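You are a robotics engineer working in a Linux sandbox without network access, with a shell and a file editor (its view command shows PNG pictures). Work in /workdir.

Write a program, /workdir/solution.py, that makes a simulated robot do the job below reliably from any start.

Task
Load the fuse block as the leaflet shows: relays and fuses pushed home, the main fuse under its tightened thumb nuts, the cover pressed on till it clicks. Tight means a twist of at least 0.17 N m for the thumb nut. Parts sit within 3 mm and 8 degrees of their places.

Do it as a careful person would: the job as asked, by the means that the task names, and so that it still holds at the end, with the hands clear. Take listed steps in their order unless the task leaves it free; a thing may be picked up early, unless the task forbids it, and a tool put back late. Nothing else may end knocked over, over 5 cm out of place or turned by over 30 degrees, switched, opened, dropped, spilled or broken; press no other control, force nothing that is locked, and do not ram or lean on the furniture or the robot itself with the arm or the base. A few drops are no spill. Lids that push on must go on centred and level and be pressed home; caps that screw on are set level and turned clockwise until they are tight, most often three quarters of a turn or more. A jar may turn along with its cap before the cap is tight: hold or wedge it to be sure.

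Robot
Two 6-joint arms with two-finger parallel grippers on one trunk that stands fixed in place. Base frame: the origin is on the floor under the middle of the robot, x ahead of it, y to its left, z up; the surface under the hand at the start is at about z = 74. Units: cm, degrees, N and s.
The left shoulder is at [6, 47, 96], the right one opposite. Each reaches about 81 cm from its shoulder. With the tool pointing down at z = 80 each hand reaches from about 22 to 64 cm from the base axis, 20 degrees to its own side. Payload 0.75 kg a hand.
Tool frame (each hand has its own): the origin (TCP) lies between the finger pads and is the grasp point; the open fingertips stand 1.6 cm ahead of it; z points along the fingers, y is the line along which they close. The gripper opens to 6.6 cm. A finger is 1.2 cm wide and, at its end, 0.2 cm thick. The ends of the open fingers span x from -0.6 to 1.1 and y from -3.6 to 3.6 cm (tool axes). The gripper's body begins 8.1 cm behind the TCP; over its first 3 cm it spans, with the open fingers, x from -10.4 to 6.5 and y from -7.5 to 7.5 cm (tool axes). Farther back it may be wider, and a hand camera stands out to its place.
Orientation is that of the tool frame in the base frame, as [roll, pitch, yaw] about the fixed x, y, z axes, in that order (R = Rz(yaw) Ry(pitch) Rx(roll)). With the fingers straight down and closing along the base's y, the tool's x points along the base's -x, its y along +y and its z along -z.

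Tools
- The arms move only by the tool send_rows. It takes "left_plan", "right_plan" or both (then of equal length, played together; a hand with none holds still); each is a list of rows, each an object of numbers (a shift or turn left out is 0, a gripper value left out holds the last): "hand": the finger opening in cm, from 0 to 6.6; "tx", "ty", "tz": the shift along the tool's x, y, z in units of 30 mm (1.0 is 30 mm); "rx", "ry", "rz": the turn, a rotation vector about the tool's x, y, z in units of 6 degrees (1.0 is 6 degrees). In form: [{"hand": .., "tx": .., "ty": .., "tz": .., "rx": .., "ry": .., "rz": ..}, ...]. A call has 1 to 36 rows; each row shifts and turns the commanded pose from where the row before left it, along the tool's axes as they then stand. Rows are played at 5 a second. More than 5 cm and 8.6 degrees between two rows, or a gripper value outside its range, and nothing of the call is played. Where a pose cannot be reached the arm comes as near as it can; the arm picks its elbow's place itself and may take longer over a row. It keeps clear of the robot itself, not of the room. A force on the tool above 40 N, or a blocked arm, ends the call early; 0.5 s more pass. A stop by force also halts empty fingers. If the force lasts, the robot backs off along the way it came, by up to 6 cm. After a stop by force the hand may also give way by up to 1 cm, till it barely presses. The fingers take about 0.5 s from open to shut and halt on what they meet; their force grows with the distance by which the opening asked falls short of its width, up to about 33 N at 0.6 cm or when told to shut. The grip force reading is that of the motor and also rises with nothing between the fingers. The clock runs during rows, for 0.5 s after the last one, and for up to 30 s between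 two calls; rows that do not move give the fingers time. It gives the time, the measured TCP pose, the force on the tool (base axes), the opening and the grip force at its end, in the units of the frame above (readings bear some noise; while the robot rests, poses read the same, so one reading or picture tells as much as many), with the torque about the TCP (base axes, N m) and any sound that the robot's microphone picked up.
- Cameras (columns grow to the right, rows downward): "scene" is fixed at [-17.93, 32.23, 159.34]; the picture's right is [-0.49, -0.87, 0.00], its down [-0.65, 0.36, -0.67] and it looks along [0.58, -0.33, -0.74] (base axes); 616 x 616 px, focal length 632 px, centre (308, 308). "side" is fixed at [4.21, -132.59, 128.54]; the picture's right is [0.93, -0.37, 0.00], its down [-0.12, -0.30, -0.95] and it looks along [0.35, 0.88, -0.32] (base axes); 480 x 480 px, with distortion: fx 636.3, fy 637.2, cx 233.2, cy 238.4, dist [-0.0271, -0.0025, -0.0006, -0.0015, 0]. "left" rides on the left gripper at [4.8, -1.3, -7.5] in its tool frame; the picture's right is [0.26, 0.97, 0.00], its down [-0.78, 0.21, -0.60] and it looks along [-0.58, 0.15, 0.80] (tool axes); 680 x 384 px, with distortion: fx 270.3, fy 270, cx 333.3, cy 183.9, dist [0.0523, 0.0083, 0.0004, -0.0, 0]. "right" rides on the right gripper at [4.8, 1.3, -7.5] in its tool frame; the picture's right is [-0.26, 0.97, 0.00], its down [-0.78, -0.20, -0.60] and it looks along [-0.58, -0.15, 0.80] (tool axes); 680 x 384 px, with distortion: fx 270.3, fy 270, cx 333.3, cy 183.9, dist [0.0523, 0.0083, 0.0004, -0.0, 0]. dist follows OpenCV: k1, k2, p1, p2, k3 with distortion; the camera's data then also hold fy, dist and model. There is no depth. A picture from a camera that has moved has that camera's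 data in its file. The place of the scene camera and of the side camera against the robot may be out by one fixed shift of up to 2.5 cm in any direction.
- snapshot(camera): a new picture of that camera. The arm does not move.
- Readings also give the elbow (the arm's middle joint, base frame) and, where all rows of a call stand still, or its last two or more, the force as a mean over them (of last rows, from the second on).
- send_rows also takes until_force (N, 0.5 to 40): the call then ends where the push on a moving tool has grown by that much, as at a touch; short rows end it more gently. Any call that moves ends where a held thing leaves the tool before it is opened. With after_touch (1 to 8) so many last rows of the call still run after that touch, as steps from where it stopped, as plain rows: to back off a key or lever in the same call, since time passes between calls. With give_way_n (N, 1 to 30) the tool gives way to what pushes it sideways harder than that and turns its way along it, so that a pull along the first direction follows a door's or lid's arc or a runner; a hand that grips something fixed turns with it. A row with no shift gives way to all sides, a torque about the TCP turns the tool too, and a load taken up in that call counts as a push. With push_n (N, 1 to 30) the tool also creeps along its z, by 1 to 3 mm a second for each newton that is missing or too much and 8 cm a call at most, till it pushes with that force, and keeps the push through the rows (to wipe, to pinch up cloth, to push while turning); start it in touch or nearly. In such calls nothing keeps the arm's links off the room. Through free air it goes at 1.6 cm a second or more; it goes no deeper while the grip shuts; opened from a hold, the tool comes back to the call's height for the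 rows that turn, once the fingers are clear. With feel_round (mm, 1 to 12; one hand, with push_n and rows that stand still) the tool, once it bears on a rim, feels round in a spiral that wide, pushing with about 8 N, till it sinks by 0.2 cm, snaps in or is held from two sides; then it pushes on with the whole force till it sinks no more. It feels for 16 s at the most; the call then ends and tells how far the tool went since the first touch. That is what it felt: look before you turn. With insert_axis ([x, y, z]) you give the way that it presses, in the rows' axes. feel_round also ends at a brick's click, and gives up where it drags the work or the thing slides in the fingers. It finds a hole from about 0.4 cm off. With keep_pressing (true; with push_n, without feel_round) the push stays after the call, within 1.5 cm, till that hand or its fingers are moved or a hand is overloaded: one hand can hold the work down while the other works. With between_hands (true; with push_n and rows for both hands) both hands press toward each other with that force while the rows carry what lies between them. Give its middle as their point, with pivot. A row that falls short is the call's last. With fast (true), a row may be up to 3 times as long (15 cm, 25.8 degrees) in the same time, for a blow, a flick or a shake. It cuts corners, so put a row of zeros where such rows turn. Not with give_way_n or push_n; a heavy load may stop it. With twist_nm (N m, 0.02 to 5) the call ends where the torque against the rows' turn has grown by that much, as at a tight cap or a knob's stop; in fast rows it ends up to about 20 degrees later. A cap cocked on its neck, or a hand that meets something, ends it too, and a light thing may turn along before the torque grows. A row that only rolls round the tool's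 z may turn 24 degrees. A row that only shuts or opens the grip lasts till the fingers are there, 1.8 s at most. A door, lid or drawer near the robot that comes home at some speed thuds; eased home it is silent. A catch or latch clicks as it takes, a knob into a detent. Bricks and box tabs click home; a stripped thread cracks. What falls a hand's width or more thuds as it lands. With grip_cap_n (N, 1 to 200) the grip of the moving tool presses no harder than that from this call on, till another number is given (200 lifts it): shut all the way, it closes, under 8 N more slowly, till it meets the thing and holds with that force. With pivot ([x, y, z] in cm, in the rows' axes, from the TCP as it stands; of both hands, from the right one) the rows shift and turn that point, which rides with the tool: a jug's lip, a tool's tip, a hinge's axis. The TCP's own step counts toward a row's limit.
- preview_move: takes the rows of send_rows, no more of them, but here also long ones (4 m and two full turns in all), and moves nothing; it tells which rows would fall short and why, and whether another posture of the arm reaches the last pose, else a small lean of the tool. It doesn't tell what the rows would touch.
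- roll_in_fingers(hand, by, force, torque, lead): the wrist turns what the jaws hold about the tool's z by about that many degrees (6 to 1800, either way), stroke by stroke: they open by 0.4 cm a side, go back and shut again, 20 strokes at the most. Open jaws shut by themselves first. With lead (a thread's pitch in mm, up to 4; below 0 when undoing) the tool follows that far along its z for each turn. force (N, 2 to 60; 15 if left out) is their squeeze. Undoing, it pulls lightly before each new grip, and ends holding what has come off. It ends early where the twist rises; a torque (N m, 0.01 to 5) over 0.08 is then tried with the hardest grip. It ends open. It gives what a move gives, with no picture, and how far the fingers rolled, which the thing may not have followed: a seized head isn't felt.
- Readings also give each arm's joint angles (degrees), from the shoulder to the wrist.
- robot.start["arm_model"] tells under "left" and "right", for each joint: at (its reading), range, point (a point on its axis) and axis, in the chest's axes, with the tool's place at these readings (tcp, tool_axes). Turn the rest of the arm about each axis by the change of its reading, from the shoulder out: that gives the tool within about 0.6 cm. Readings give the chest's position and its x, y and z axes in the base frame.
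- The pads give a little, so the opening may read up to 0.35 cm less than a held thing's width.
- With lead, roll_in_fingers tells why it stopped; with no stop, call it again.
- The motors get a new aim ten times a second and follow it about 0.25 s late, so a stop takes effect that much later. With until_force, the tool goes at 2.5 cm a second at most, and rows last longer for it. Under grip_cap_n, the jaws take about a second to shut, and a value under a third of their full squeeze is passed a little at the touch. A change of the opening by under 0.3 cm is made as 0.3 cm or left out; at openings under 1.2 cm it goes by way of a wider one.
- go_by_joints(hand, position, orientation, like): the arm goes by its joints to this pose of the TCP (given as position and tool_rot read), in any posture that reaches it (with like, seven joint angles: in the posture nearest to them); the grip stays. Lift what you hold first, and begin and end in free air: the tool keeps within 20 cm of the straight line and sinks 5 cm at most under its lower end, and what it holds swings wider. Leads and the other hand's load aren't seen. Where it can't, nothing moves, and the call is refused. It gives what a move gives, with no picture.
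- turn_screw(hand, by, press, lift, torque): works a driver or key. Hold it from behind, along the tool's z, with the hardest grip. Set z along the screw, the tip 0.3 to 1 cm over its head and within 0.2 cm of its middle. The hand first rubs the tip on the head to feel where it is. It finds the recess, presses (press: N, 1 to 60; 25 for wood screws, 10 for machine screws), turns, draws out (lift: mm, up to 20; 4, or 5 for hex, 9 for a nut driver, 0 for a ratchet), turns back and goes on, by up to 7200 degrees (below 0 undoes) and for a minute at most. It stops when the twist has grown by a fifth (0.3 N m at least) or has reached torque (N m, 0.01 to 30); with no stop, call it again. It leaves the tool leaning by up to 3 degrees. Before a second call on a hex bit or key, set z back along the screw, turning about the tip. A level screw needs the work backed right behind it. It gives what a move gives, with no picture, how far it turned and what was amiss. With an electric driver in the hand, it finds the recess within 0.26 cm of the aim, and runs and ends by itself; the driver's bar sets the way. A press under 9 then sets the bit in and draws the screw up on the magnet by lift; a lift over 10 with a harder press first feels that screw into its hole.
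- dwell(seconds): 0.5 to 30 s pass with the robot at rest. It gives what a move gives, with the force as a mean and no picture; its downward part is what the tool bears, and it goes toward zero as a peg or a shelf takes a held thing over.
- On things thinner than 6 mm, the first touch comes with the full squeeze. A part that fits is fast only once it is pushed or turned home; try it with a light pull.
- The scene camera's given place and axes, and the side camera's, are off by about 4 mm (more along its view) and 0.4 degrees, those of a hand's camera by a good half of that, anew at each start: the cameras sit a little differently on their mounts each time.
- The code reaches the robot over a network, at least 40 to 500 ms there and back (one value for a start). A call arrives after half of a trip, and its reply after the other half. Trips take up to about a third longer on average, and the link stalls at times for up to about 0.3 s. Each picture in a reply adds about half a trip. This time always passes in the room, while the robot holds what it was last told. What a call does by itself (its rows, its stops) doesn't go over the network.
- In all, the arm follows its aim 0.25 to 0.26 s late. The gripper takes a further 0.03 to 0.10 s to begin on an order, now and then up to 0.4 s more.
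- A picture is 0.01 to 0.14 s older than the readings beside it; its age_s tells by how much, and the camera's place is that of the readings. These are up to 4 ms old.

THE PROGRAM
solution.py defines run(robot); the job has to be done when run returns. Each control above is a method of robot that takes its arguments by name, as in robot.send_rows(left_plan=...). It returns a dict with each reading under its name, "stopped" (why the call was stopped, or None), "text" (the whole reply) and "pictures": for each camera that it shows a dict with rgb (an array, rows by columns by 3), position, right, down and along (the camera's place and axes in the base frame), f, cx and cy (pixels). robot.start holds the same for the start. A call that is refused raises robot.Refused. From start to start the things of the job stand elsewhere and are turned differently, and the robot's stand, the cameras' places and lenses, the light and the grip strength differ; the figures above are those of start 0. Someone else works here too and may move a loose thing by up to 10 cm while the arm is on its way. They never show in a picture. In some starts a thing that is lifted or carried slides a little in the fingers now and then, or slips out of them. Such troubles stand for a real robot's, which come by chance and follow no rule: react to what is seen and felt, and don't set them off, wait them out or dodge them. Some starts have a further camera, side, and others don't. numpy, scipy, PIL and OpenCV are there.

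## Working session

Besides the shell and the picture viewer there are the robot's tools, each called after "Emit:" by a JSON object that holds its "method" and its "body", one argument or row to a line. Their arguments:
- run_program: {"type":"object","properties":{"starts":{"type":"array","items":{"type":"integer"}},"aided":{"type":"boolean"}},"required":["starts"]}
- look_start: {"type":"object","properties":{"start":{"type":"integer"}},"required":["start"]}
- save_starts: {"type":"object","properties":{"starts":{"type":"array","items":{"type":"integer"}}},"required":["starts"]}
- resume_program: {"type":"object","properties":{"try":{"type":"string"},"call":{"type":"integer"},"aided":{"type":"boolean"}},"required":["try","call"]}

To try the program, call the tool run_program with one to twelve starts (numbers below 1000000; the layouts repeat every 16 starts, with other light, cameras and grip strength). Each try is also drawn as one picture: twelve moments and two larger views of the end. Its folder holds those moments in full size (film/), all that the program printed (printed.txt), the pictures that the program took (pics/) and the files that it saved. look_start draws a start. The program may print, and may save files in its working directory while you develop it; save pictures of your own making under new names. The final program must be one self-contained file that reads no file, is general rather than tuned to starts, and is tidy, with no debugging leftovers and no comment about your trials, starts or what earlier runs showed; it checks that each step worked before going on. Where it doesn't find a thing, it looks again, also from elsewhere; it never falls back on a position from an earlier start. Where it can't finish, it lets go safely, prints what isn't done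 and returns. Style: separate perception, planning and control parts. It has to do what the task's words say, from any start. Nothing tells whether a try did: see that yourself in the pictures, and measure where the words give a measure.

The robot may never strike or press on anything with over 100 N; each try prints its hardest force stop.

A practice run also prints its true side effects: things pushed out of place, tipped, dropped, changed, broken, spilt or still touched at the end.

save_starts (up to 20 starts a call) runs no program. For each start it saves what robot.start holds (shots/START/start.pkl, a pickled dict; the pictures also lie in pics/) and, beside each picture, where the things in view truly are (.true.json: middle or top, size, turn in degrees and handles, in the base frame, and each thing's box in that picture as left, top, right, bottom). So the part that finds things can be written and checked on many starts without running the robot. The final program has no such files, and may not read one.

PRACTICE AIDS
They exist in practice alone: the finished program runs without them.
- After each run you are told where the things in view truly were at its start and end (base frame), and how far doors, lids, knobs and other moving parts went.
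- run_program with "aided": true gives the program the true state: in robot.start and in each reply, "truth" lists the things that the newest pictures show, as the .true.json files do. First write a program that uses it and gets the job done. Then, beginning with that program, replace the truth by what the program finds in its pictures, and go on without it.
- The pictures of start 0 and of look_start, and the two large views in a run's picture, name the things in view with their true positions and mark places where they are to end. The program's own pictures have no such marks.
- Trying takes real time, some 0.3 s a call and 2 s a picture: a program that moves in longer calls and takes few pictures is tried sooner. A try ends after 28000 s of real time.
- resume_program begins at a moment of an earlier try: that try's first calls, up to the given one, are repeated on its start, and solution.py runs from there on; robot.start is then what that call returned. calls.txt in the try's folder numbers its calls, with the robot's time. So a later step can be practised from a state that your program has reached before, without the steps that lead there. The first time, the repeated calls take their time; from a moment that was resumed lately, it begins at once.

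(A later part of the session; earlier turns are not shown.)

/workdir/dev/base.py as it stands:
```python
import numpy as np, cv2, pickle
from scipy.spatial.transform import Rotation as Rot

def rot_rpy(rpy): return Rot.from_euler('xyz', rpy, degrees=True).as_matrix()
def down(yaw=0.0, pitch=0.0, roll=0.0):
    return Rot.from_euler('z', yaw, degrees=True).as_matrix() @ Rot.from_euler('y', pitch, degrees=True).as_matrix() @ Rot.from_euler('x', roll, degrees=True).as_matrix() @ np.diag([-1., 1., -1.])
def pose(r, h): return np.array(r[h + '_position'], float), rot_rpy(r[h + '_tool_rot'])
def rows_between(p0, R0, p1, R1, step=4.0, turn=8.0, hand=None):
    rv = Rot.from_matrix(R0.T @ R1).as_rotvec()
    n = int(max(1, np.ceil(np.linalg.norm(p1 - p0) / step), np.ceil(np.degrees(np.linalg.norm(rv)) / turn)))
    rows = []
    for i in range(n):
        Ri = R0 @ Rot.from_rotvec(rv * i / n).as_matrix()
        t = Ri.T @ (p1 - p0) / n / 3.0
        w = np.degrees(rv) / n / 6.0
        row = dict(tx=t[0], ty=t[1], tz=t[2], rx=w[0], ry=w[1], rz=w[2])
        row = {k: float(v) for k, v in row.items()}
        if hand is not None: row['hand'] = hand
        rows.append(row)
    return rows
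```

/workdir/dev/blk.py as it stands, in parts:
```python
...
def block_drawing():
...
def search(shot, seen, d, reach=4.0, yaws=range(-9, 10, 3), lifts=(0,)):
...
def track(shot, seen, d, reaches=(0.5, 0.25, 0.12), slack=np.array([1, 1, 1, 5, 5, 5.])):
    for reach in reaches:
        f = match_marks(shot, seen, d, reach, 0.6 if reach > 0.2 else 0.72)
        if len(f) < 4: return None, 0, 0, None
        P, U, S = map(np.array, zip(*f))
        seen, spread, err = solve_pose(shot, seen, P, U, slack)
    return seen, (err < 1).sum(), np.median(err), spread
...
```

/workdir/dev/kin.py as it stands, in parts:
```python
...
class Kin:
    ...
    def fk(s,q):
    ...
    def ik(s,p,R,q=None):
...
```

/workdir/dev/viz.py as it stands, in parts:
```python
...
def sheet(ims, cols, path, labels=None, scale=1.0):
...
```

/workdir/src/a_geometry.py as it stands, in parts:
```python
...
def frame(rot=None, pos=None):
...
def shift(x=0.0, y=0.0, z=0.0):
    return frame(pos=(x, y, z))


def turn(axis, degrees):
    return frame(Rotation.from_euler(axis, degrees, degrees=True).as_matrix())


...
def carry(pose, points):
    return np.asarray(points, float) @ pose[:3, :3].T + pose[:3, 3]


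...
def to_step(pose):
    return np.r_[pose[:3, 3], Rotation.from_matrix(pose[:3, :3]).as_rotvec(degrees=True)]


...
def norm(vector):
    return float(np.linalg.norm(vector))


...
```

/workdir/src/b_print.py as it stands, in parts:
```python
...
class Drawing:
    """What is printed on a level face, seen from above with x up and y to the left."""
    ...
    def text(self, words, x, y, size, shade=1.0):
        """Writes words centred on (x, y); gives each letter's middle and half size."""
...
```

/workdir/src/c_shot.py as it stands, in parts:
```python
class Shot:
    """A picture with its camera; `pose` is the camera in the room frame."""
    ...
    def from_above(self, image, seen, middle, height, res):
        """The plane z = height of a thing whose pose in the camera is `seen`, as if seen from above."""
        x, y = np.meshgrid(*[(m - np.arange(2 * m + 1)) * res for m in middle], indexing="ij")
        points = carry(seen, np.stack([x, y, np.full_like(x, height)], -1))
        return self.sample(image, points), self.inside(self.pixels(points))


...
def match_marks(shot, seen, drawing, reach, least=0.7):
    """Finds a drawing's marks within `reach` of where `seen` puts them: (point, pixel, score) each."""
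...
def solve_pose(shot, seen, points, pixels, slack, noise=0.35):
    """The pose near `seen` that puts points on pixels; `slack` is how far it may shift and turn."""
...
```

```bash
cd /workdir; cat > dev/tops.py <<'EOF'
exec(open('/workdir/dev/blk.py').read().split("if __name__")[0])
import pickle, sys; sys.path.insert(0,'dev')
from viz import sheet
np.set_printoptions(precision=3,suppress=True,linewidth=200,sign=' ')
TR={0:(41.613,29.033,0.52),1:(47.2,31.46,-7.17),2:(49.167,30.76,32.24),3:(34.453,25.473,1.56),4:(49.54,27.22,-9.14),5:(54.307,30.9,-8.3),6:(42.173,27.98,-21.05),7:(54.147,27.18,17.18),8:(35.6,27.74,8.72)}
ROWS=[['W','K','K','b','b'],['50','60','60','n','n'],['20','20','30','30','40']]
TOP={'W':78.3,'K':78.3,'b':78.4,'n':78.4}
def part_drawing(k):
    dark=k in('W','20','40')
    d=Drawing((1.8,1.8),0,0.03,0.8 if dark else 0.3); sh=0. if dark else 1.
    if k in 'WK':
        d.text('12V',0.42,0,0.66,sh); d.text('70A' if k=='W' else '40A',-0.42,0,0.66,sh); d.marks=[(0,0,0.85,0.8)]
    elif k in 'bn':
        d.text('12V 20A' if k=='b' else '12V 30A',0,0,0.5,sh); d.marks=[(0,0,0.35,1.0)]
    else:
        d.text(k,0,0,0.87,sh); d.marks=[(0,0,0.38,0.62)]
    return d
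DR={k:part_drawing(k) for r in ROWS for k in r}
parts=[(k,np.array([x,11-5.5*j,TOP.get(k,77.95)-74])) for x,r in zip((5.465,-0.335,-5.135),ROWS) for j,k in enumerate(r)]
acc={k:[] for k in DR}
for s in range(9):
    if s == 0: L = pickle.load(open('runs/004_start0/log.pkl', 'rb')); ids = [0,1,2,3,4]
    else: L = pickle.load(open(f'runs/005_start{s}/log.pkl', 'rb'))['log']; ids = [3]
    T=shift(*TR[s][:2],74)@turn('z',TR[s][2])
    for i in ids:
        sh=Shot(L[i]['pic']); seen=inv(sh.pose)@T
        for reach,least in((1.5,0.55),(0.6,0.5),(0.3,0.6),(0.2,0.6)):
            F=[(k,p,m) for k,p in parts for m in match_marks(sh,seen@shift(*p),DR[k],reach,least)]
            if len(F)<3: break
            seen,spread,err=solve_pose(sh,seen,np.array([p+m[0] for k,p,m in F]),np.array([m[1] for k,p,m in F]),np.array([1,1,1,5,5,5.]),noise=0.35 if reach<1 else 2)
        if len(F)<3: print(s,i,'lost'); continue
        tool = frame(Rotation.from_euler('xyz', L[i]['r']['left_tool_rot'], degrees=True).as_matrix(), L[i]['r']['left_position'])
        true = T @ inv(seen) @ inv(sh.pose) @ tool
        print(s,i,len(F),np.round(np.median(err),2),np.round(err.max(),2),'dp', true[:3, 3] - tool[:3, 3], 'dR', to_step(true @ inv(tool))[3:],np.round(np.mean([m[2] for k,p,m in F]),2))
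        if len(F)>=5:
          for (k,p,m),e in zip(F,err):
            if e<1.5:
                v,ok=sh.from_above(sh.rgb,seen@shift(*p),np.array([180,180]),0,0.01)
                acc[k].append((v,(10/norm(carry(seen,p)))**4))
ims=[]
for k,a in acc.items():
    im=(sum(v.astype(float)*w for v,w in a)/sum(w for v,w in a)) if a else np.zeros((361,361,3))
    np.save(f'/tmp/top_{k}.npy',im)
    im=im.astype(np.uint8).copy()
    hx,hy=(140,140) if k in 'WK' else (80,115) if k in 'bn' else (45,146)
    for sx in(-1,1):
        for sy in (-1,1): cv2.drawMarker(im,(180+sy*hy,180+sx*hx),(255,0,255),cv2.MARKER_CROSS,14,1)
    ims.append(im)
sheet(ims,5,'/tmp/a.png',[f'{k} {len(a)}' for k,a in acc.items()],0.9)
EOF
python3 dev/tops.py
```

```text
0 0 11 0.1 0.29 dp [ 0.149  0.02   0.236] dR [-2.995  1.167  3.757] 0.89
0 1 8 0.12 0.27 dp [ 0.154 -0.035  0.252] dR [-2.572  1.041  4.561] 0.89
0 2 5 0.1 0.29 dp [ 0.092  0.205  0.143] dR [-2.766  0.877  4.811] 0.87
0 3 4 0.11 0.14 dp [-0.001  0.243  0.132] dR [-2.821  1.229  4.47 ] 0.83
0 4 9 0.18 0.35 dp [ 0.05   0.226  0.139] dR [-2.489  1.132  5.015] 0.87
1 3 10 0.04 0.07 dp [ 0.168 -0.034  0.699] dR [-1.545  1.247  2.688] 0.96
2 3 11 0.09 0.24 dp [-0.059 -0.225 -0.006] dR [-0.259  2.122  0.96 ] 0.89
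3 3 8 0.1 0.16 dp [ 0.232 -0.131  0.736] dR [-1.745 -1.54  -1.359] 0.85
4 3 8 0.05 0.1 dp [ 0.206  0.052  0.017] dR [ 0.839 -3.128 -3.206] 0.93
5 3 5 0.08 0.27 dp [-0.597 -0.093 -0.216] dR [ 3.345 -0.226 -2.683] 0.89
6 3 10 0.11 0.18 dp [ 0.367  0.067  0.002] dR [-0.936 -2.263 -1.196] 0.89
7 3 4 0.05 0.07 dp [ 0.318  0.03   0.602] dR [-1.865  4.141  5.438] 0.93
8 3 8 0.04 0.12 dp [-0.17   0.172  0.352] dR [-0.319  0.103  1.359] 0.91
```

View /tmp/a.png

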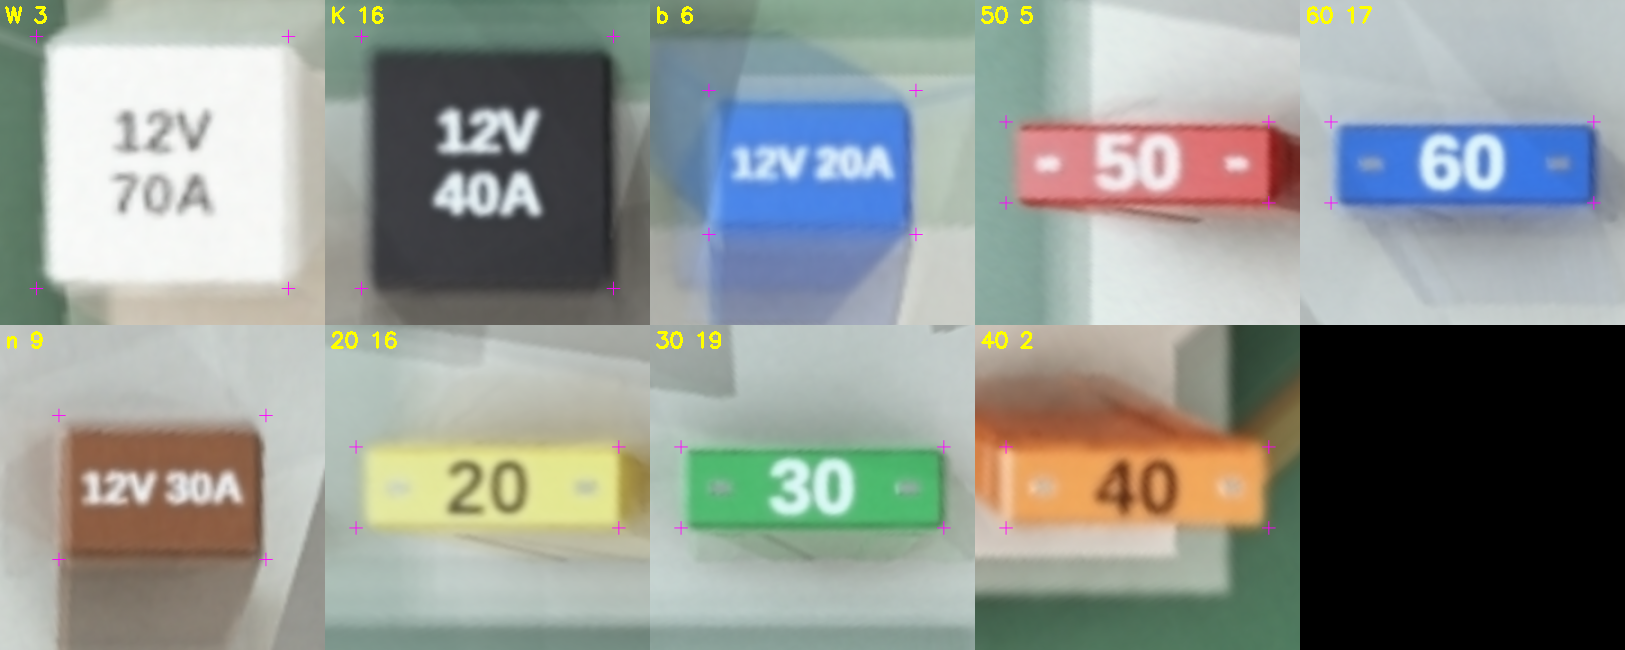

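```bash
cd /workdir; cat dev/base.py dev/kin.py > solution.py; cat >> solution.py <<'EOF'
def run(robot):
    log = []
    st = {'r': robot.start}
    cmd = {}
    K={h:Kin(robot.start['arm_model'][h]) for h in ('left','right')}
    def sync(h, p, R):
        st['r'] = robot.go_by_joints(hand=h, position=list(map(float,p)), orientation=list(map(float,Rot.from_matrix(R).as_euler('xyz', degrees=True))))
        cmd[h] = (np.array(p,float), R)
    def go(h, p, R, wait=1, **k):
        p0, R0 = cmd[h]
        rows = rows_between(p0, R0, np.array(p, float), R, hand=k.get('hand')) + [{}]*wait
        st['r'] = robot.send_rows(**{h + '_plan': rows}); cmd[h] = (np.array(p,float), R)
    def snap(c, tag, **k):
        r = robot.snapshot(camera=c)
        log.append(dict(r={k:v for k,v in st['r'].items() if k!='truth'}, cam=c, pic=r['pictures'][c], tag=tag, cmd=cmd[c], **k))
    sync('right', [28, -42, 102], down(0))
    sync('left', [28, 42, 102], down(0))
    for h,y in (('left',55),('right',-30)):
        go(h, [40, y, 92], down(0,25))
        for g in (6.6, 4.5, 3.0, 1.6, 0.9, 0.0, 6.6):
            go(h, cmd[h][0], cmd[h][1], wait=4, hand=g); snap(h,'finger')
    go('right', [28, -42, 102], down(0))
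    go('left', [45, 28, 96], down(90,30))
    go('left', [45, 0, 90], down(90,35))
    go('left', [45, -1, 85], down(90,35))
    k=K['left']; q0,_=k.ik(*cmd['left'],np.array(st['r']['left_joint angles'])[k.keep])
    def goq(q,tag,wait=1):
        p,R,_,_=k.fk(q); go('left',p,R,wait=wait); snap('left',tag,q=q.copy())
    goq(q0,'rest')
    for i in range(3): goq(q0,'rest',wait=5)
    amp=np.array([.6,1.5,1.5,.9,.9,.9])
    for u in list(np.arange(0.125,1.01,.125))+list(np.arange(0.875,-1.01,-.125))+list(np.arange(-.875,1.01,.125)):
        goq(q0+u*amp*[1,1,1,1,1,1],'ramp')
    for i in range(8): goq(q0+amp*(-1)**(i+1),'flip')
    go('left', [40, 10, 95], down(90,20))
    pickle.dump(log, open('log.pkl', 'wb'))
EOF
```

```text
(no output)
```

Emit:
{"method": "run_program", "body": {
  "starts": [0,6]
}}

```text
start 0: the program ran to its end; ended at 143 s after 141 calls; force stops 0; side effects: none; picture: runs/006_start0/film.png
truly, at the start (base frame, cm): main fuse middle [53.6, -22.5, 74.7], turned -109.0 degrees; large relay middle [47.0, 34.6, 76.5], turned 91.0 degrees; large relay middle [47.0, 40.1, 76.5], turned 91.0 degrees; large relay middle [47.1, 29.1, 76.5], turned 91.0 degrees; small relay middle [47.1, 23.6, 76.5], turned 91.0 degrees; small relay middle [41.4, 18.0, 76.5], turned 91.0 degrees; small relay middle [41.3, 23.5, 76.5], turned 91.0 degrees; small relay middle [47.2, 18.1, 76.5], turned 91.0 degrees; maxi fuse middle [36.5, 29.0, 76.2], turned 91.0 degrees; maxi fuse middle [41.2, 34.5, 76.2], turned 91.0 degrees; maxi fuse middle [36.4, 40.0, 76.2], turned 91.0 degrees; maxi fuse middle [36.6, 18.0, 76.2], turned 91.0 degrees; maxi fuse middle [36.4, 34.5, 76.2], turned 91.0 degrees; maxi fuse middle [41.2, 40.0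, 76.2], turned 91.0 degrees; maxi fuse middle [36.5, 23.5, 76.2], turned 91.0 degrees; maxi fuse middle [41.3, 29.0, 76.2], turned 91.0 degrees
truly, at the end (base frame, cm): main fuse middle [53.6, -22.5, 74.7], turned -109.0 degrees; large relay middle [47.0, 34.6, 76.5], turned 91.0 degrees; large relay middle [47.0, 40.1, 76.5], turned 91.0 degrees; large relay middle [47.1, 29.1, 76.5], turned 91.0 degrees; small relay middle [47.1, 23.6, 76.5], turned 91.0 degrees; small relay middle [41.4, 18.0, 76.5], turned 91.0 degrees; small relay middle [41.3, 23.5, 76.5], turned 91.0 degrees; small relay middle [47.2, 18.1, 76.5], turned 91.0 degrees; maxi fuse middle [36.5, 29.0, 76.2], turned 91.0 degrees; maxi fuse middle [41.2, 34.5, 76.2], turned 91.0 degrees; maxi fuse middle [36.4, 40.0, 76.2], turned 91.0 degrees; maxi fuse middle [36.6, 18.0, 76.2], turned 91.0 degrees; maxi fuse middle [36.4, 34.5, 76.2], turned 91.0 degrees; maxi fuse middle [41.2, 40.0, 76.2], turned 91.0 degrees; maxi fuse middle [36.5, 23.5, 76.2], turned 91.0 degrees; maxi fuse middle [41.3, 29.0, 76.2], turned 91.0 degrees

start 6: the program ran to its end; ended at 111 s after 141 calls; force stops 0; side effects: none; picture: runs/006_start6/film.png
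truly, at the start (base frame, cm): main fuse middle [31.5, -12.6, 74.7], turned -75.0 degrees; large relay middle [49.3, 31.1, 76.5], turned 69.0 degrees; large relay middle [51.2, 36.3, 76.5], turned 69.0 degrees; large relay middle [47.3, 26.0, 76.5], turned 69.0 degrees; small relay middle [45.3, 20.9, 76.5], turned 69.0 degrees; small relay middle [37.9, 17.8, 76.5], turned 69.0 degrees; small relay middle [39.9, 23.0, 76.5], turned 69.0 degrees; small relay middle [43.3, 15.7, 76.5], turned 69.0 degrees; maxi fuse middle [37.4, 29.8, 76.2], turned 69.0 degrees; maxi fuse middle [43.8, 33.2, 76.2], turned 69.0 degrees; maxi fuse middle [41.3, 40.1, 76.2], turned 69.0 degrees; maxi fuse middle [33.4, 19.6, 76.2], turned 69.0 degrees; maxi fuse middle [39.4, 35.0, 76.2], turned 69.0 degrees; maxi fuse middle [45.8, 38.4, 76.2], turned 69.0 degrees; maxi fuse middle [35.4, 24.7, 76.2], turned 69.0 degrees; maxi fuse middle [41.9, 28.1, 76.2], turned 69.0 degrees
truly, at the end (base frame, cm): main fuse middle [31.5, -12.6, 74.7], turned -75.0 degrees; large relay middle [49.3, 31.1, 76.5], turned 69.0 degrees; large relay middle [51.2, 36.3, 76.5], turned 69.0 degrees; large relay middle [47.3, 26.0, 76.5], turned 69.0 degrees; small relay middle [45.3, 20.9, 76.5], turned 69.0 degrees; small relay middle [37.9, 17.8, 76.5], turned 69.0 degrees; small relay middle [39.9, 23.0, 76.5], turned 69.0 degrees; small relay middle [43.3, 15.7, 76.5], turned 69.0 degrees; maxi fuse middle [37.4, 29.8, 76.2], turned 69.0 degrees; maxi fuse middle [43.8, 33.2, 76.2], turned 69.0 degrees; maxi fuse middle [41.3, 40.1, 76.2], turned 69.0 degrees; maxi fuse middle [33.4, 19.6, 76.2], turned 69.0 degrees; maxi fuse middle [39.4, 35.0, 76.2], turned 69.0 degrees; maxi fuse middle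 [45.8, 38.4, 76.2], turned 69.0 degrees; maxi fuse middle [35.4, 24.7, 76.2], turned 69.0 degrees; maxi fuse middle [41.9, 28.1, 76.2], turned 69.0 degrees
```

```bash
cd /workdir; cat > dev/an2.py <<'EOF'
exec(open('/workdir/dev/blk.py').read().split("if __name__")[0])
import pickle, sys; sys.path.insert(0,'dev')
from kin import Kin
np.set_printoptions(precision=2,suppress=True,linewidth=200,sign=' ',floatmode='fixed')
d=block_drawing(); B=shift(47.8,-4,78)
for s in (6,):
    L=pickle.load(open(f'runs/006_start{s}/log.pkl','rb')); k=Kin(pickle.load(open(f'shots/{s}/start.pkl','rb'))['arm_model']['left'])
    corr=None; q0=None
    for e in L:
        if e['tag']=='finger': continue
        sh=Shot(e['pic']); r=e['r']
        tool=frame(Rotation.from_euler('xyz',r['left_tool_rot'],degrees=True).as_matrix(),r['left_position'])
        if corr is None:
            c=[track(sh,search(sh,inv(sh.pose)@B@shift(z=z),d)[1],d) for z in(-.7,0,.7)]; seen=max(c,key=lambda a:a[1])[0]
        else: seen=track(sh,inv(sh.pose@corr)@B,d)[0]
        corr=inv(sh.pose)@B@inv(seen)
        true=B@inv(seen)@inv(sh.pose)@tool
        qr=np.array(r['left_joint angles'])[k.keep]
        q,_=k.ik(tool[:3,3],tool[:3,:3],qr)
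        if q0 is None: q0=e['q']; d0=true[:3,3]-tool[:3,3]; r0=to_step(true@inv(tool))[3:]
        print(e['tag'][0],'%5.2f'%((e['q']-q0)[1]/1.5),'q',qr-q0,'err',e['q']-qr,'dp',true[:3,3]-tool[:3,3]-d0,'dR',to_step(true@inv(tool))[3:]-r0)
EOF
python3 dev/an2.py
```

```text
r  0.00 q [-0.24  0.13  1.35  0.04 -0.07 -0.25] err [ 0.24 -0.13 -1.35 -0.04  0.07  0.25] dp [ 0.00  0.00  0.00] dR [ 0.00  0.00  0.00]
r  0.00 q [-0.24  0.13  1.35  0.04 -0.07 -0.25] err [ 0.24 -0.13 -1.35 -0.04  0.07  0.25] dp [-0.00  0.00  0.00] dR [ 0.01  0.01 -0.00]
r  0.00 q [-0.24  0.13  1.35  0.04 -0.07 -0.25] err [ 0.24 -0.13 -1.35 -0.04  0.07  0.25] dp [-0.00 -0.01 -0.00] dR [ 0.00  0.01  0.00]
r  0.00 q [-0.24  0.23  1.25  0.14 -0.07 -0.25] err [ 0.24 -0.23 -1.25 -0.14  0.07  0.25] dp [-0.00  0.01  0.00] dR [ 0.00 -0.02  0.00]
r  0.12 q [-0.24  0.43  1.25  0.14 -0.17 -0.15] err [ 0.32 -0.24 -1.06 -0.03  0.28  0.27] dp [-0.03  0.01  0.00] dR [ 0.02 -0.04 -0.01]
r  0.25 q [-0.14  0.93  1.15  0.14  0.23 -0.15] err [ 0.29 -0.56 -0.77  0.09 -0.01  0.38] dp [-0.02  0.02 -0.02] dR [-0.03 -0.01  0.00]
r  0.38 q [ 0.06  0.93  1.25  0.04  0.23  0.35] err [ 0.17 -0.37 -0.68  0.30  0.11 -0.01] dp [ 0.01  0.01 -0.01] dR [-0.04  0.01 -0.01]
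r  0.50 q [ 0.26  1.03  1.25  0.04  0.23  0.35] err [ 0.04 -0.28 -0.50  0.41  0.22  0.10] dp [-0.00 -0.02 -0.01] dR [-0.04  0.03  0.00]
r  0.62 q [ 0.26  1.13  1.75  0.64  0.23  0.15] err [ 0.12 -0.19 -0.81 -0.08  0.33  0.42] dp [ 0.00  0.01 -0.00] dR [-0.07  0.05 -0.01]
r  0.75 q [ 0.46  1.33  1.85  0.34  0.23  0.75] err [-0.01 -0.21 -0.72  0.34  0.44 -0.07] dp [-0.00 -0.01 -0.02] dR [-0.03  0.05  0.00]
r  0.88 q [ 0.46  1.53  1.95  0.74  0.23  0.75] err [ 0.07 -0.22 -0.63  0.05  0.56  0.04] dp [ 0.01 -0.01 -0.01] dR [-0.04  0.07 -0.01]
r  1.00 q [ 0.46  2.03  2.15  0.84  1.03  0.55] err [ 0.14 -0.53 -0.65  0.06 -0.13  0.35] dp [ 0.02 -0.03 -0.01] dR [-0.10  0.14 -0.01]
r  0.88 q [ 0.46  2.03  1.65  0.74  1.33  0.75] err [ 0.07 -0.72 -0.33  0.05 -0.54  0.04] dp [ 0.02 -0.02 -0.02] dR [-0.13  0.12 -0.01]
r  0.75 q [ 0.46  2.03  1.65  0.64  0.83  0.75] err [-0.01 -0.91 -0.52  0.04 -0.16 -0.07] dp [ 0.03 -0.02 -0.02] dR [-0.08  0.11 -0.01]
r  0.62 q [ 0.46  2.03  1.55  0.24  0.83  0.85] err [-0.08 -1.09 -0.61  0.32 -0.27 -0.28] dp [ 0.01 -0.01 -0.02] dR [-0.07  0.12 -0.03]
r  0.50 q [ 0.46  2.03  1.25  0.24  0.83  0.85] err [-0.16 -1.28 -0.50  0.21 -0.38 -0.40] dp [-0.02 -0.01 -0.02] dR [-0.06  0.10 -0.02]
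r  0.38 q [ 0.46  2.03  1.25  0.24  0.33  0.15] err [-0.23 -1.47 -0.68  0.10  0.01  0.19] dp [ 0.02 -0.02 -0.01] dR [-0.05  0.06 -0.01]
r  0.25 q [ 0.36  2.03  0.55  0.04  0.63  0.25] err [-0.21 -1.66 -0.17  0.19 -0.41 -0.02] dp [-0.01  0.01 -0.01] dR [-0.07  0.05 -0.02]
r  0.12 q [ 0.36  2.03  0.45 -0.06  0.63  0.45] err [-0.28 -1.84 -0.26  0.17 -0.52 -0.33] dp [-0.00  0.02 -0.02] dR [-0.07  0.06 -0.01]
r  0.00 q [ 0.16  1.93  0.45 -0.06  0.33 -0.05] err [-0.16 -1.93 -0.45  0.06 -0.33  0.05] dp [ 0.01  0.02 -0.00] dR [-0.05  0.04 -0.02]
r -0.12 q [ 0.16  1.93  0.45 -0.26  0.03 -0.05] err [-0.23 -2.12 -0.63  0.15 -0.14 -0.06] dp [-0.02  0.02  0.01] dR [-0.03  0.05 -0.03]
r -0.25 q [ 0.06  1.93  0.45 -0.26  0.03 -0.45] err [-0.21 -2.31 -0.82  0.04 -0.26  0.23] dp [-0.00 -0.00  0.00] dR [-0.02  0.04 -0.02]
r -0.38 q [ 0.06  1.73  0.25 -0.36  0.03 -0.25] err [-0.28 -2.29 -0.81  0.02 -0.37 -0.08] dp [ 0.01 -0.00  0.03] dR [-0.01  0.03 -0.02]
r -0.50 q [-0.04  1.23  0.25 -0.36 -0.67 -0.45] err [-0.26 -1.98 -1.00 -0.09  0.22  0.00] dp [ 0.02  0.02  0.01] dR [ 0.04  0.01 -0.02]
r -0.62 q [-0.14  1.03  0.15 -0.36 -0.57 -0.85] err [-0.23 -1.97 -1.08 -0.20  0.01  0.29] dp [ 0.01  0.03  0.03] dR [ 0.02  0.02  0.00]
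r -0.75 q [-0.34  1.03 -0.05 -0.36 -0.67 -0.85] err [-0.11 -2.16 -1.07 -0.31 -0.01  0.18] dp [ 0.01  0.05  0.00] dR [ 0.02 -0.01  0.01]
r -0.88 q [-0.34  0.93 -0.35 -0.76 -0.67 -0.95] err [-0.18 -2.24 -0.96 -0.03 -0.12  0.17] dp [-0.01  0.04  0.01] dR [ 0.03 -0.02 -0.02]
r -1.00 q [-0.34  0.63 -0.75 -1.36 -0.77 -0.55] err [-0.26 -2.13 -0.75  0.46 -0.13 -0.35] dp [-0.01  0.03  0.04] dR [ 0.11 -0.02 -0.03]
r -0.88 q [-0.34  0.63 -0.75 -1.16 -0.77 -0.75] err [-0.18 -1.94 -0.56  0.37 -0.02 -0.03] dp [-0.02  0.02  0.03] dR [ 0.12 -0.03 -0.04]
r -0.75 q [-0.34  0.53 -0.75 -0.86 -0.67 -0.85] err [-0.11 -1.66 -0.37  0.19 -0.01  0.18] dp [-0.01  0.02  0.03] dR [ 0.13 -0.05 -0.02]
r -0.62 q [-0.34  0.53 -0.65 -0.86 -0.67 -0.85] err [-0.03 -1.47 -0.28  0.30  0.11  0.29] dp [-0.01  0.04  0.01] dR [ 0.07 -0.03 -0.01]
r -0.50 q [-0.34  0.53 -0.65 -0.66 -0.17 -0.55] err [ 0.04 -1.28 -0.10  0.21 -0.28  0.10] dp [-0.01  0.02  0.01] dR [ 0.00  0.00 -0.01]
r -0.38 q [-0.34  0.53 -0.55 -0.56 -0.07 -0.65] err [ 0.12 -1.09 -0.01  0.22 -0.27  0.32] dp [-0.01  0.04  0.02] dR [ 0.02 -0.02 -0.01]
r -0.25 q [-0.34  0.53 -0.05 -0.16 -0.17 -0.75] err [ 0.19 -0.91 -0.32 -0.06 -0.06  0.53] dp [ 0.00  0.02 -0.01] dR [ 0.01 -0.03 -0.01]
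r -0.12 q [-0.24  0.53  0.05 -0.26 -0.07 -0.35] err [ 0.17 -0.72 -0.23  0.15 -0.04  0.24] dp [ 0.00  0.02  0.01] dR [-0.00 -0.01  0.01]
r  0.00 q [-0.14  0.53  0.35 -0.26 -0.07 -0.25] err [ 0.14 -0.53 -0.35  0.26  0.07  0.25] dp [-0.00  0.01  0.01] dR [ 0.03 -0.01 -0.03]
r  0.12 q [-0.04  0.63  0.55  0.24 -0.07 -0.15] err [ 0.12 -0.44 -0.36 -0.13  0.18  0.27] dp [ 0.00 -0.01  0.01] dR [ 0.00 -0.02 -0.00]
r  0.25 q [-0.04  0.73  0.65 -0.16  0.03  0.35] err [ 0.19 -0.36 -0.27  0.39  0.19 -0.12] dp [-0.02  0.02  0.01] dR [ 0.01  0.02 -0.02]
r  0.38 q [-0.04  0.93  0.85  0.44  0.23 -0.25] err [ 0.27 -0.37 -0.28 -0.10  0.11  0.59] dp [ 0.01  0.00  0.02] dR [-0.04  0.00 -0.02]
r  0.50 q [-0.04  1.13  0.95  0.44  0.53  0.05] err [ 0.34 -0.38 -0.20  0.01 -0.08  0.40] dp [ 0.00  0.02 -0.02] dR [-0.06  0.00 -0.01]
r  0.62 q [ 0.36  1.23  1.25  0.14  0.53  0.65] err [ 0.02 -0.29 -0.31  0.42  0.03 -0.08] dp [ 0.01 -0.00 -0.02] dR [-0.07  0.04 -0.01]
r  0.75 q [ 0.36  1.53  1.55  0.74  0.43  0.45] err [ 0.09 -0.41 -0.42 -0.06  0.24  0.23] dp [ 0.01 -0.00 -0.00] dR [-0.06  0.04 -0.01]
r  0.88 q [ 0.56  1.73  1.55  0.54  0.53  0.95] err [-0.03 -0.42 -0.23  0.25  0.26 -0.16] dp [ 0.00 -0.02 -0.01] dR [-0.08  0.07 -0.02]
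r  1.00 q [ 0.66  2.03  1.65  0.54  0.83  1.35] err [-0.06 -0.53 -0.15  0.36  0.07 -0.45] dp [ 0.01 -0.02 -0.03] dR [-0.09  0.13 -0.03]
f -1.00 q [-0.54  1.33 -1.55 -0.96 -0.37 -0.85] err [-0.06 -2.83  0.05  0.06 -0.53 -0.05] dp [-0.01  0.01  0.02] dR [ 0.12 -0.02 -0.04]
f  1.00 q [ 0.66  1.83  1.35  0.24  1.23  1.15] err [-0.06 -0.33  0.15  0.66 -0.33 -0.25] dp [-0.01 -0.02 -0.01] dR [-0.09  0.11 -0.02]
f -1.00 q [-0.34  0.73 -1.05 -1.16 -0.27 -0.35] err [-0.26 -2.23 -0.45  0.26 -0.63 -0.55] dp [-0.01  0.03  0.02] dR [ 0.13 -0.04 -0.04]
f  1.00 q [ 0.76  2.13  0.95  0.14  1.13  1.35] err [-0.16 -0.63  0.55  0.76 -0.23 -0.45] dp [ 0.01 -0.03 -0.02] dR [-0.10  0.11 -0.03]
f -1.00 q [-0.44  0.63 -0.25 -0.76 -0.97 -0.95] err [-0.16 -2.13 -1.25 -0.14  0.07  0.05] dp [-0.00  0.03  0.01] dR [ 0.07 -0.03 -0.01]
f  1.00 q [ 0.46  2.13  1.35  0.54  1.03  0.75] err [ 0.14 -0.63  0.15  0.36 -0.13  0.15] dp [ 0.01 -0.04 -0.01] dR [-0.08  0.09 -0.02]
f -1.00 q [-0.44  0.63 -0.65 -0.96 -0.57 -1.05] err [-0.16 -2.13 -0.85  0.06 -0.33  0.15] dp [-0.01  0.03  0.00] dR [ 0.06 -0.02 -0.04]
f  1.00 q [ 0.86  1.73  1.65  0.34  0.83  1.45] err [-0.26 -0.23 -0.15  0.56  0.07 -0.55] dp [ 0.01 -0.01 -0.02] dR [-0.10  0.09 -0.02]
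```

```bash
cd /workdir; ls; ls src dev runs; cat src/a_geometry.py; cat src/b_print.py; cat src/c_shot.py
```

```text
dev
pics
runs
shots
solution.py
src
start0
dev:
an1.py
an2.py
ba.py
base.py
blk.py
font.py
kin.py
mosaic.py
tops.py
viz.py

runs:
002_start5
003_start0
004_start0
005_start1
005_start2
005_start3
005_start4
005_start5
005_start6
005_start7
005_start8
006_start0
006_start6

src:
a_geometry.py
b_print.py
c_shot.py
import cv2
import numpy as np
from scipy.spatial.transform import Rotation

# ======================================================================================
# Geometry: poses are 4 x 4 matrices, lengths are in cm, angles in degrees
# ======================================================================================

UP = np.array([0.0, 0.0, 1.0])


def frame(rot=None, pos=None):
    pose = np.eye(4)
    if rot is not None:
        pose[:3, :3] = rot
    if pos is not None:
        pose[:3, 3] = pos
    return pose


def shift(x=0.0, y=0.0, z=0.0):
    return frame(pos=(x, y, z))


def turn(axis, degrees):
    return frame(Rotation.from_euler(axis, degrees, degrees=True).as_matrix())


def inv(pose):
    rot = pose[:3, :3].T
    return frame(rot, -rot @ pose[:3, 3])


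def carry(pose, points):
    return np.asarray(points, float) @ pose[:3, :3].T + pose[:3, 3]


def from_step(step):
    """The pose made of a shift and a rotation vector."""
    return frame(Rotation.from_rotvec(step[3:], degrees=True).as_matrix(), step[:3])


def to_step(pose):
    return np.r_[pose[:3, 3], Rotation.from_matrix(pose[:3, :3]).as_rotvec(degrees=True)]


def heading(pose):
    return np.degrees(np.arctan2(pose[1, 0] - pose[0, 1], pose[0, 0] + pose[1, 1]))


def upright(pose):
    return frame(turn("z", heading(pose))[:3, :3], pose[:3, 3])


def wrap(angle, period=360.0):
    return (angle + period / 2) % period - period / 2


def norm(vector):
    return float(np.linalg.norm(vector))


def fit(residuals, count, rounds=6):
    """Gauss-Newton from zero; gives the solution and its covariance."""
    x = np.zeros(count)
    for _ in range(rounds):
        now = residuals(x)
        slope = np.column_stack([(residuals(x + d) - now) / 1e-4 for d in np.eye(count) * 1e-4])
        spread = np.linalg.inv(slope.T @ slope + 1e-9 * np.eye(count))
        step = -spread @ slope.T @ now
        x = x + step
        if norm(step) < 2e-3:
            break
    return x, spread


# Centre lines of the printed letters, in hundredths of the type size.
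STROKES = {
    "0": "28,64 16,61 11,48 11,20 17,8 28,4 38,8 44,20 44,48 39,61 28,64",
    "1": "11,54 30,62 30,5 / 11,5 46,5",
    "2": "11,55 18,62 29,65 41,61 44,48 39,38 18,20 9,7 46,6",
    "3": "11,55 18,62 28,65 40,61 45,52 36,37 25,35 38,33 46,20 41,7 29,4 16,7 10,14",
    "4": "40,5 40,62 33,62 6,20 49,19",
    "5": "43,63 13,63 12,36 31,40 42,36 47,21 41,9 30,4 17,7 11,13",
    "6": "43,59 33,65 20,62 12,50 10,30 16,10 29,4 42,8 46,22 42,36 29,38 15,33",
    "7": "9,63 45,62 31,37 23,20 20,6",
    "A": "11,5 32,63 40,63 61,5 / 20,23 52,23",
    "D": "14,6 14,63 36,63 53,56 61,35 54,14 38,6 14,6",
    "I": "14,6 14,63",
    "K": "14,5 14,63 / 58,64 14,22 / 33,37 61,4",
    "M": "13,6 13,63 20,63 41,6 63,63 70,63 70,6",
    "N": "13,6 13,63 18,63 54,6 59,6 59,63",
    "P": "14,6 14,63 40,63 52,58 56,47 52,35 40,30 14,30",
    "U": "13,63 13,25 19,10 36,5 53,10 59,25 59,63",
    "V": "10,63 31,6 36,6 57,63",
}
ADVANCE = {" ": 27.8, "I": 27.8, "M": 83.3, "P": 66.7, "V": 66.7, **dict.fromkeys("ADKNU", 72.2)}


class Drawing:
    """What is printed on a level face, seen from above with x up and y to the left."""

    FINE = 4

    def __init__(self, half, height, res, ground=0.3):
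        self.height, self.res = height, res
        self.middle = np.round(np.array(half) / res).astype(int)
        self.canvas = np.full((2 * self.middle + 1) * self.FINE, ground, np.float32)
        self.marks = []
        self._blurred = {}

    def _corners(self, points):
        cells = (self.middle - np.array(points) / self.res + 0.5) * self.FINE - 0.5
        return np.round(cells[:, ::-1] * 16).astype(np.int32)

    def box(self, x, y, half_x, half_y, shade):
        trim = 0.5 * self.res / self.FINE
        signs = np.array([(1, 1), (1, -1), (-1, -1), (-1, 1)])
        corners = self._corners((x, y) + signs * (half_x - trim, half_y - trim))
        cv2.fillConvexPoly(self.canvas, corners, shade, cv2.LINE_8, 4)

    def text(self, words, x, y, size, shade=1.0):
        """Writes words centred on (x, y); gives each letter's middle and half size."""
        widths = [ADVANCE.get(c, 55.6) - 5.5 * (words[i:i + 2] == " A") for i, c in enumerate(words)]
        unit, letters = size / 100, []
        left = y + sum(widths) * unit / 2
        for letter, width in zip(words, widths):
            if letter != " ":
                for stroke in STROKES[letter].split("/"):
                    line = np.array([p.split(",") for p in stroke.split()], float)
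                    points = np.c_[x + (line[:, 1] - 34.4) * unit, left - line[:, 0] * unit]
                    thick = max(1, round(13.0 * unit / self.res * self.FINE))
                    cv2.polylines(self.canvas, [self._corners(points)], False, shade, thick, cv2.LINE_8, 4)
                letters.append((x, left - width * unit / 2, 0.45 * size, max(width, 50) * unit / 2 + 0.04))
            left -= width * unit
        return letters

    def picture(self, blur):
        key = round(max(blur / self.res, 0.5) * 2) / 2
        if key not in self._blurred:
            small = cv2.resize(self.canvas, None, fx=1 / self.FINE, fy=1 / self.FINE, interpolation=cv2.INTER_AREA)
            self._blurred[key] = cv2.GaussianBlur(small, (0, 0), key)
        return self._blurred[key]


class Shot:
    """A picture with its camera; `pose` is the camera in the room frame."""

    def __init__(self, picture):
        self.rgb = np.ascontiguousarray(picture["rgb"])
        self.grey = cv2.cvtColor(self.rgb, cv2.COLOR_RGB2GRAY).astype(np.float32)
        self.focal = np.array([picture["f"], picture.get("fy", picture["f"])], float)
        self.centre = np.array([picture["cx"], picture["cy"]], float)
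        self.dist = np.array(picture.get("dist", np.zeros(5)), float)
        axes = np.column_stack([picture["right"], picture["down"], picture["along"]])
        self.pose = frame(Rotation.from_matrix(axes).as_matrix(), picture["position"])

    def pixels(self, points):
        """Where points given in the camera's frame appear."""
        depth = np.maximum(points[..., 2], 1e-3)
        x, y = np.clip(points[..., 0] / depth, -3, 3), np.clip(points[..., 1] / depth, -3, 3)
        k1, k2, p1, p2, k3 = self.dist
        r2 = x * x + y * y
        gain = 1 + r2 * (k1 + r2 * (k2 + r2 * k3))
        u = x * gain + 2 * p1 * x * y + p2 * (r2 + 2 * x * x)
        v = y * gain + p1 * (r2 + 2 * y * y) + 2 * p2 * x * y
        return np.stack([u, v], -1) * self.focal + self.centre

    def rays(self, pixels):
        matrix = np.array([[self.focal[0], 0, self.centre[0]], [0, self.focal[1], self.centre[1]], [0, 0, 1]])
        flat = cv2.undistortPoints(np.array(pixels, float).reshape(-1, 1, 2), matrix, self.dist).reshape(-1, 2)
        return np.c_[flat, np.ones(len(flat))]

    def inside(self, pixels, margin=2):
        size = np.array(self.grey.shape[::-1])
        return ((pixels >= margin) & (pixels <= size - 1 - margin)).all(-1)

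    def sample(self, image, points):
        where = self.pixels(points).astype(np.float32)
        return cv2.remap(image, where[..., 0], where[..., 1], cv2.INTER_LINEAR, borderMode=cv2.BORDER_REPLICATE)

    def from_above(self, image, seen, middle, height, res):
        """The plane z = height of a thing whose pose in the camera is `seen`, as if seen from above."""
        x, y = np.meshgrid(*[(m - np.arange(2 * m + 1)) * res for m in middle], indexing="ij")
        points = carry(seen, np.stack([x, y, np.full_like(x, height)], -1))
        return self.sample(image, points), self.inside(self.pixels(points))


def peak(scores):
    """The highest score and its place, between cells."""
    _, best, _, (col, row) = cv2.minMaxLoc(scores)
    if not (0 < row < scores.shape[0] - 1 and 0 < col < scores.shape[1] - 1):
        return -1.0, np.array([row, col], float)
    near = scores[row - 1:row + 2, col - 1:col + 2].astype(float)
    slope = np.array([near[2, 1] - near[0, 1], near[1, 2] - near[1, 0]]) / 2
    cross = (near[2, 2] - near[2, 0] - near[0, 2] + near[0, 0]) / 4
    bend = np.array([[near[2, 1] + near[0, 1] - 2 * best, cross], [cross, near[1, 2] + near[1, 0] - 2 * best]])
    return best, np.array([row, col]) + np.clip(-np.linalg.pinv(bend) @ slope, -1, 1)


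def match_marks(shot, seen, drawing, reach, least=0.7):
    """Finds a drawing's marks within `reach` of where `seen` puts them: (point, pixel, score) each."""
    res, pad = drawing.res, int(np.ceil(reach / drawing.res)) + 1
    view, valid = shot.from_above(shot.grey, seen, drawing.middle + pad, drawing.height, res)
    found = []
    for x, y, half_x, half_y in drawing.marks:
        cell = np.round(np.array([x, y]) / res).astype(int)
        point = np.r_[cell * res, drawing.height]
        (r0, c0), size = drawing.middle - cell, np.round(np.array([half_x, half_y]) / res).astype(int)
        r0, c0, r1, c1 = r0 - size[0], c0 - size[1], r0 + size[0] + 1, c0 + size[1] + 1
        if min(r0, c0) < 0 or not valid[r0 + pad:r1 + pad, c0 + pad:c1 + pad].all():
            continue
        pattern = drawing.picture(0.9 * norm(carry(seen, point)) / shot.focal[0])[r0:r1, c0:c1]
        window = view[r0:r1 + 2 * pad, c0:c1 + 2 * pad]
        score, place = peak(cv2.matchTemplate(window, pattern, cv2.TM_CCOEFF_NORMED))
        if score >= least:
            moved = point + np.r_[(pad - place) * res, 0.0]
            found.append((point, shot.pixels(carry(seen, moved)), score))
    return found


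def solve_pose(shot, seen, points, pixels, slack, noise=0.35):
    """The pose near `seen` that puts points on pixels; `slack` is how far it may shift and turn."""
    def misses(step):
        return shot.pixels(carry(seen @ from_step(step), points)) - pixels

    step, weights = np.zeros(6), np.ones(len(points))
    for scale in (12.0, 6.0, 3.0, 2.0, 2.0):
        start = step
        more, spread = fit(lambda d: np.r_[(misses(start + d) * weights[:, None]).ravel() / noise,
                                           (start + d) / slack], 6, rounds=2)
        step = start + more
        errors = np.linalg.norm(misses(step), axis=1)
        weights = 1 / (1 + (errors / (scale * noise)) ** 2)
    return seen @ from_step(step), spread, errors
```

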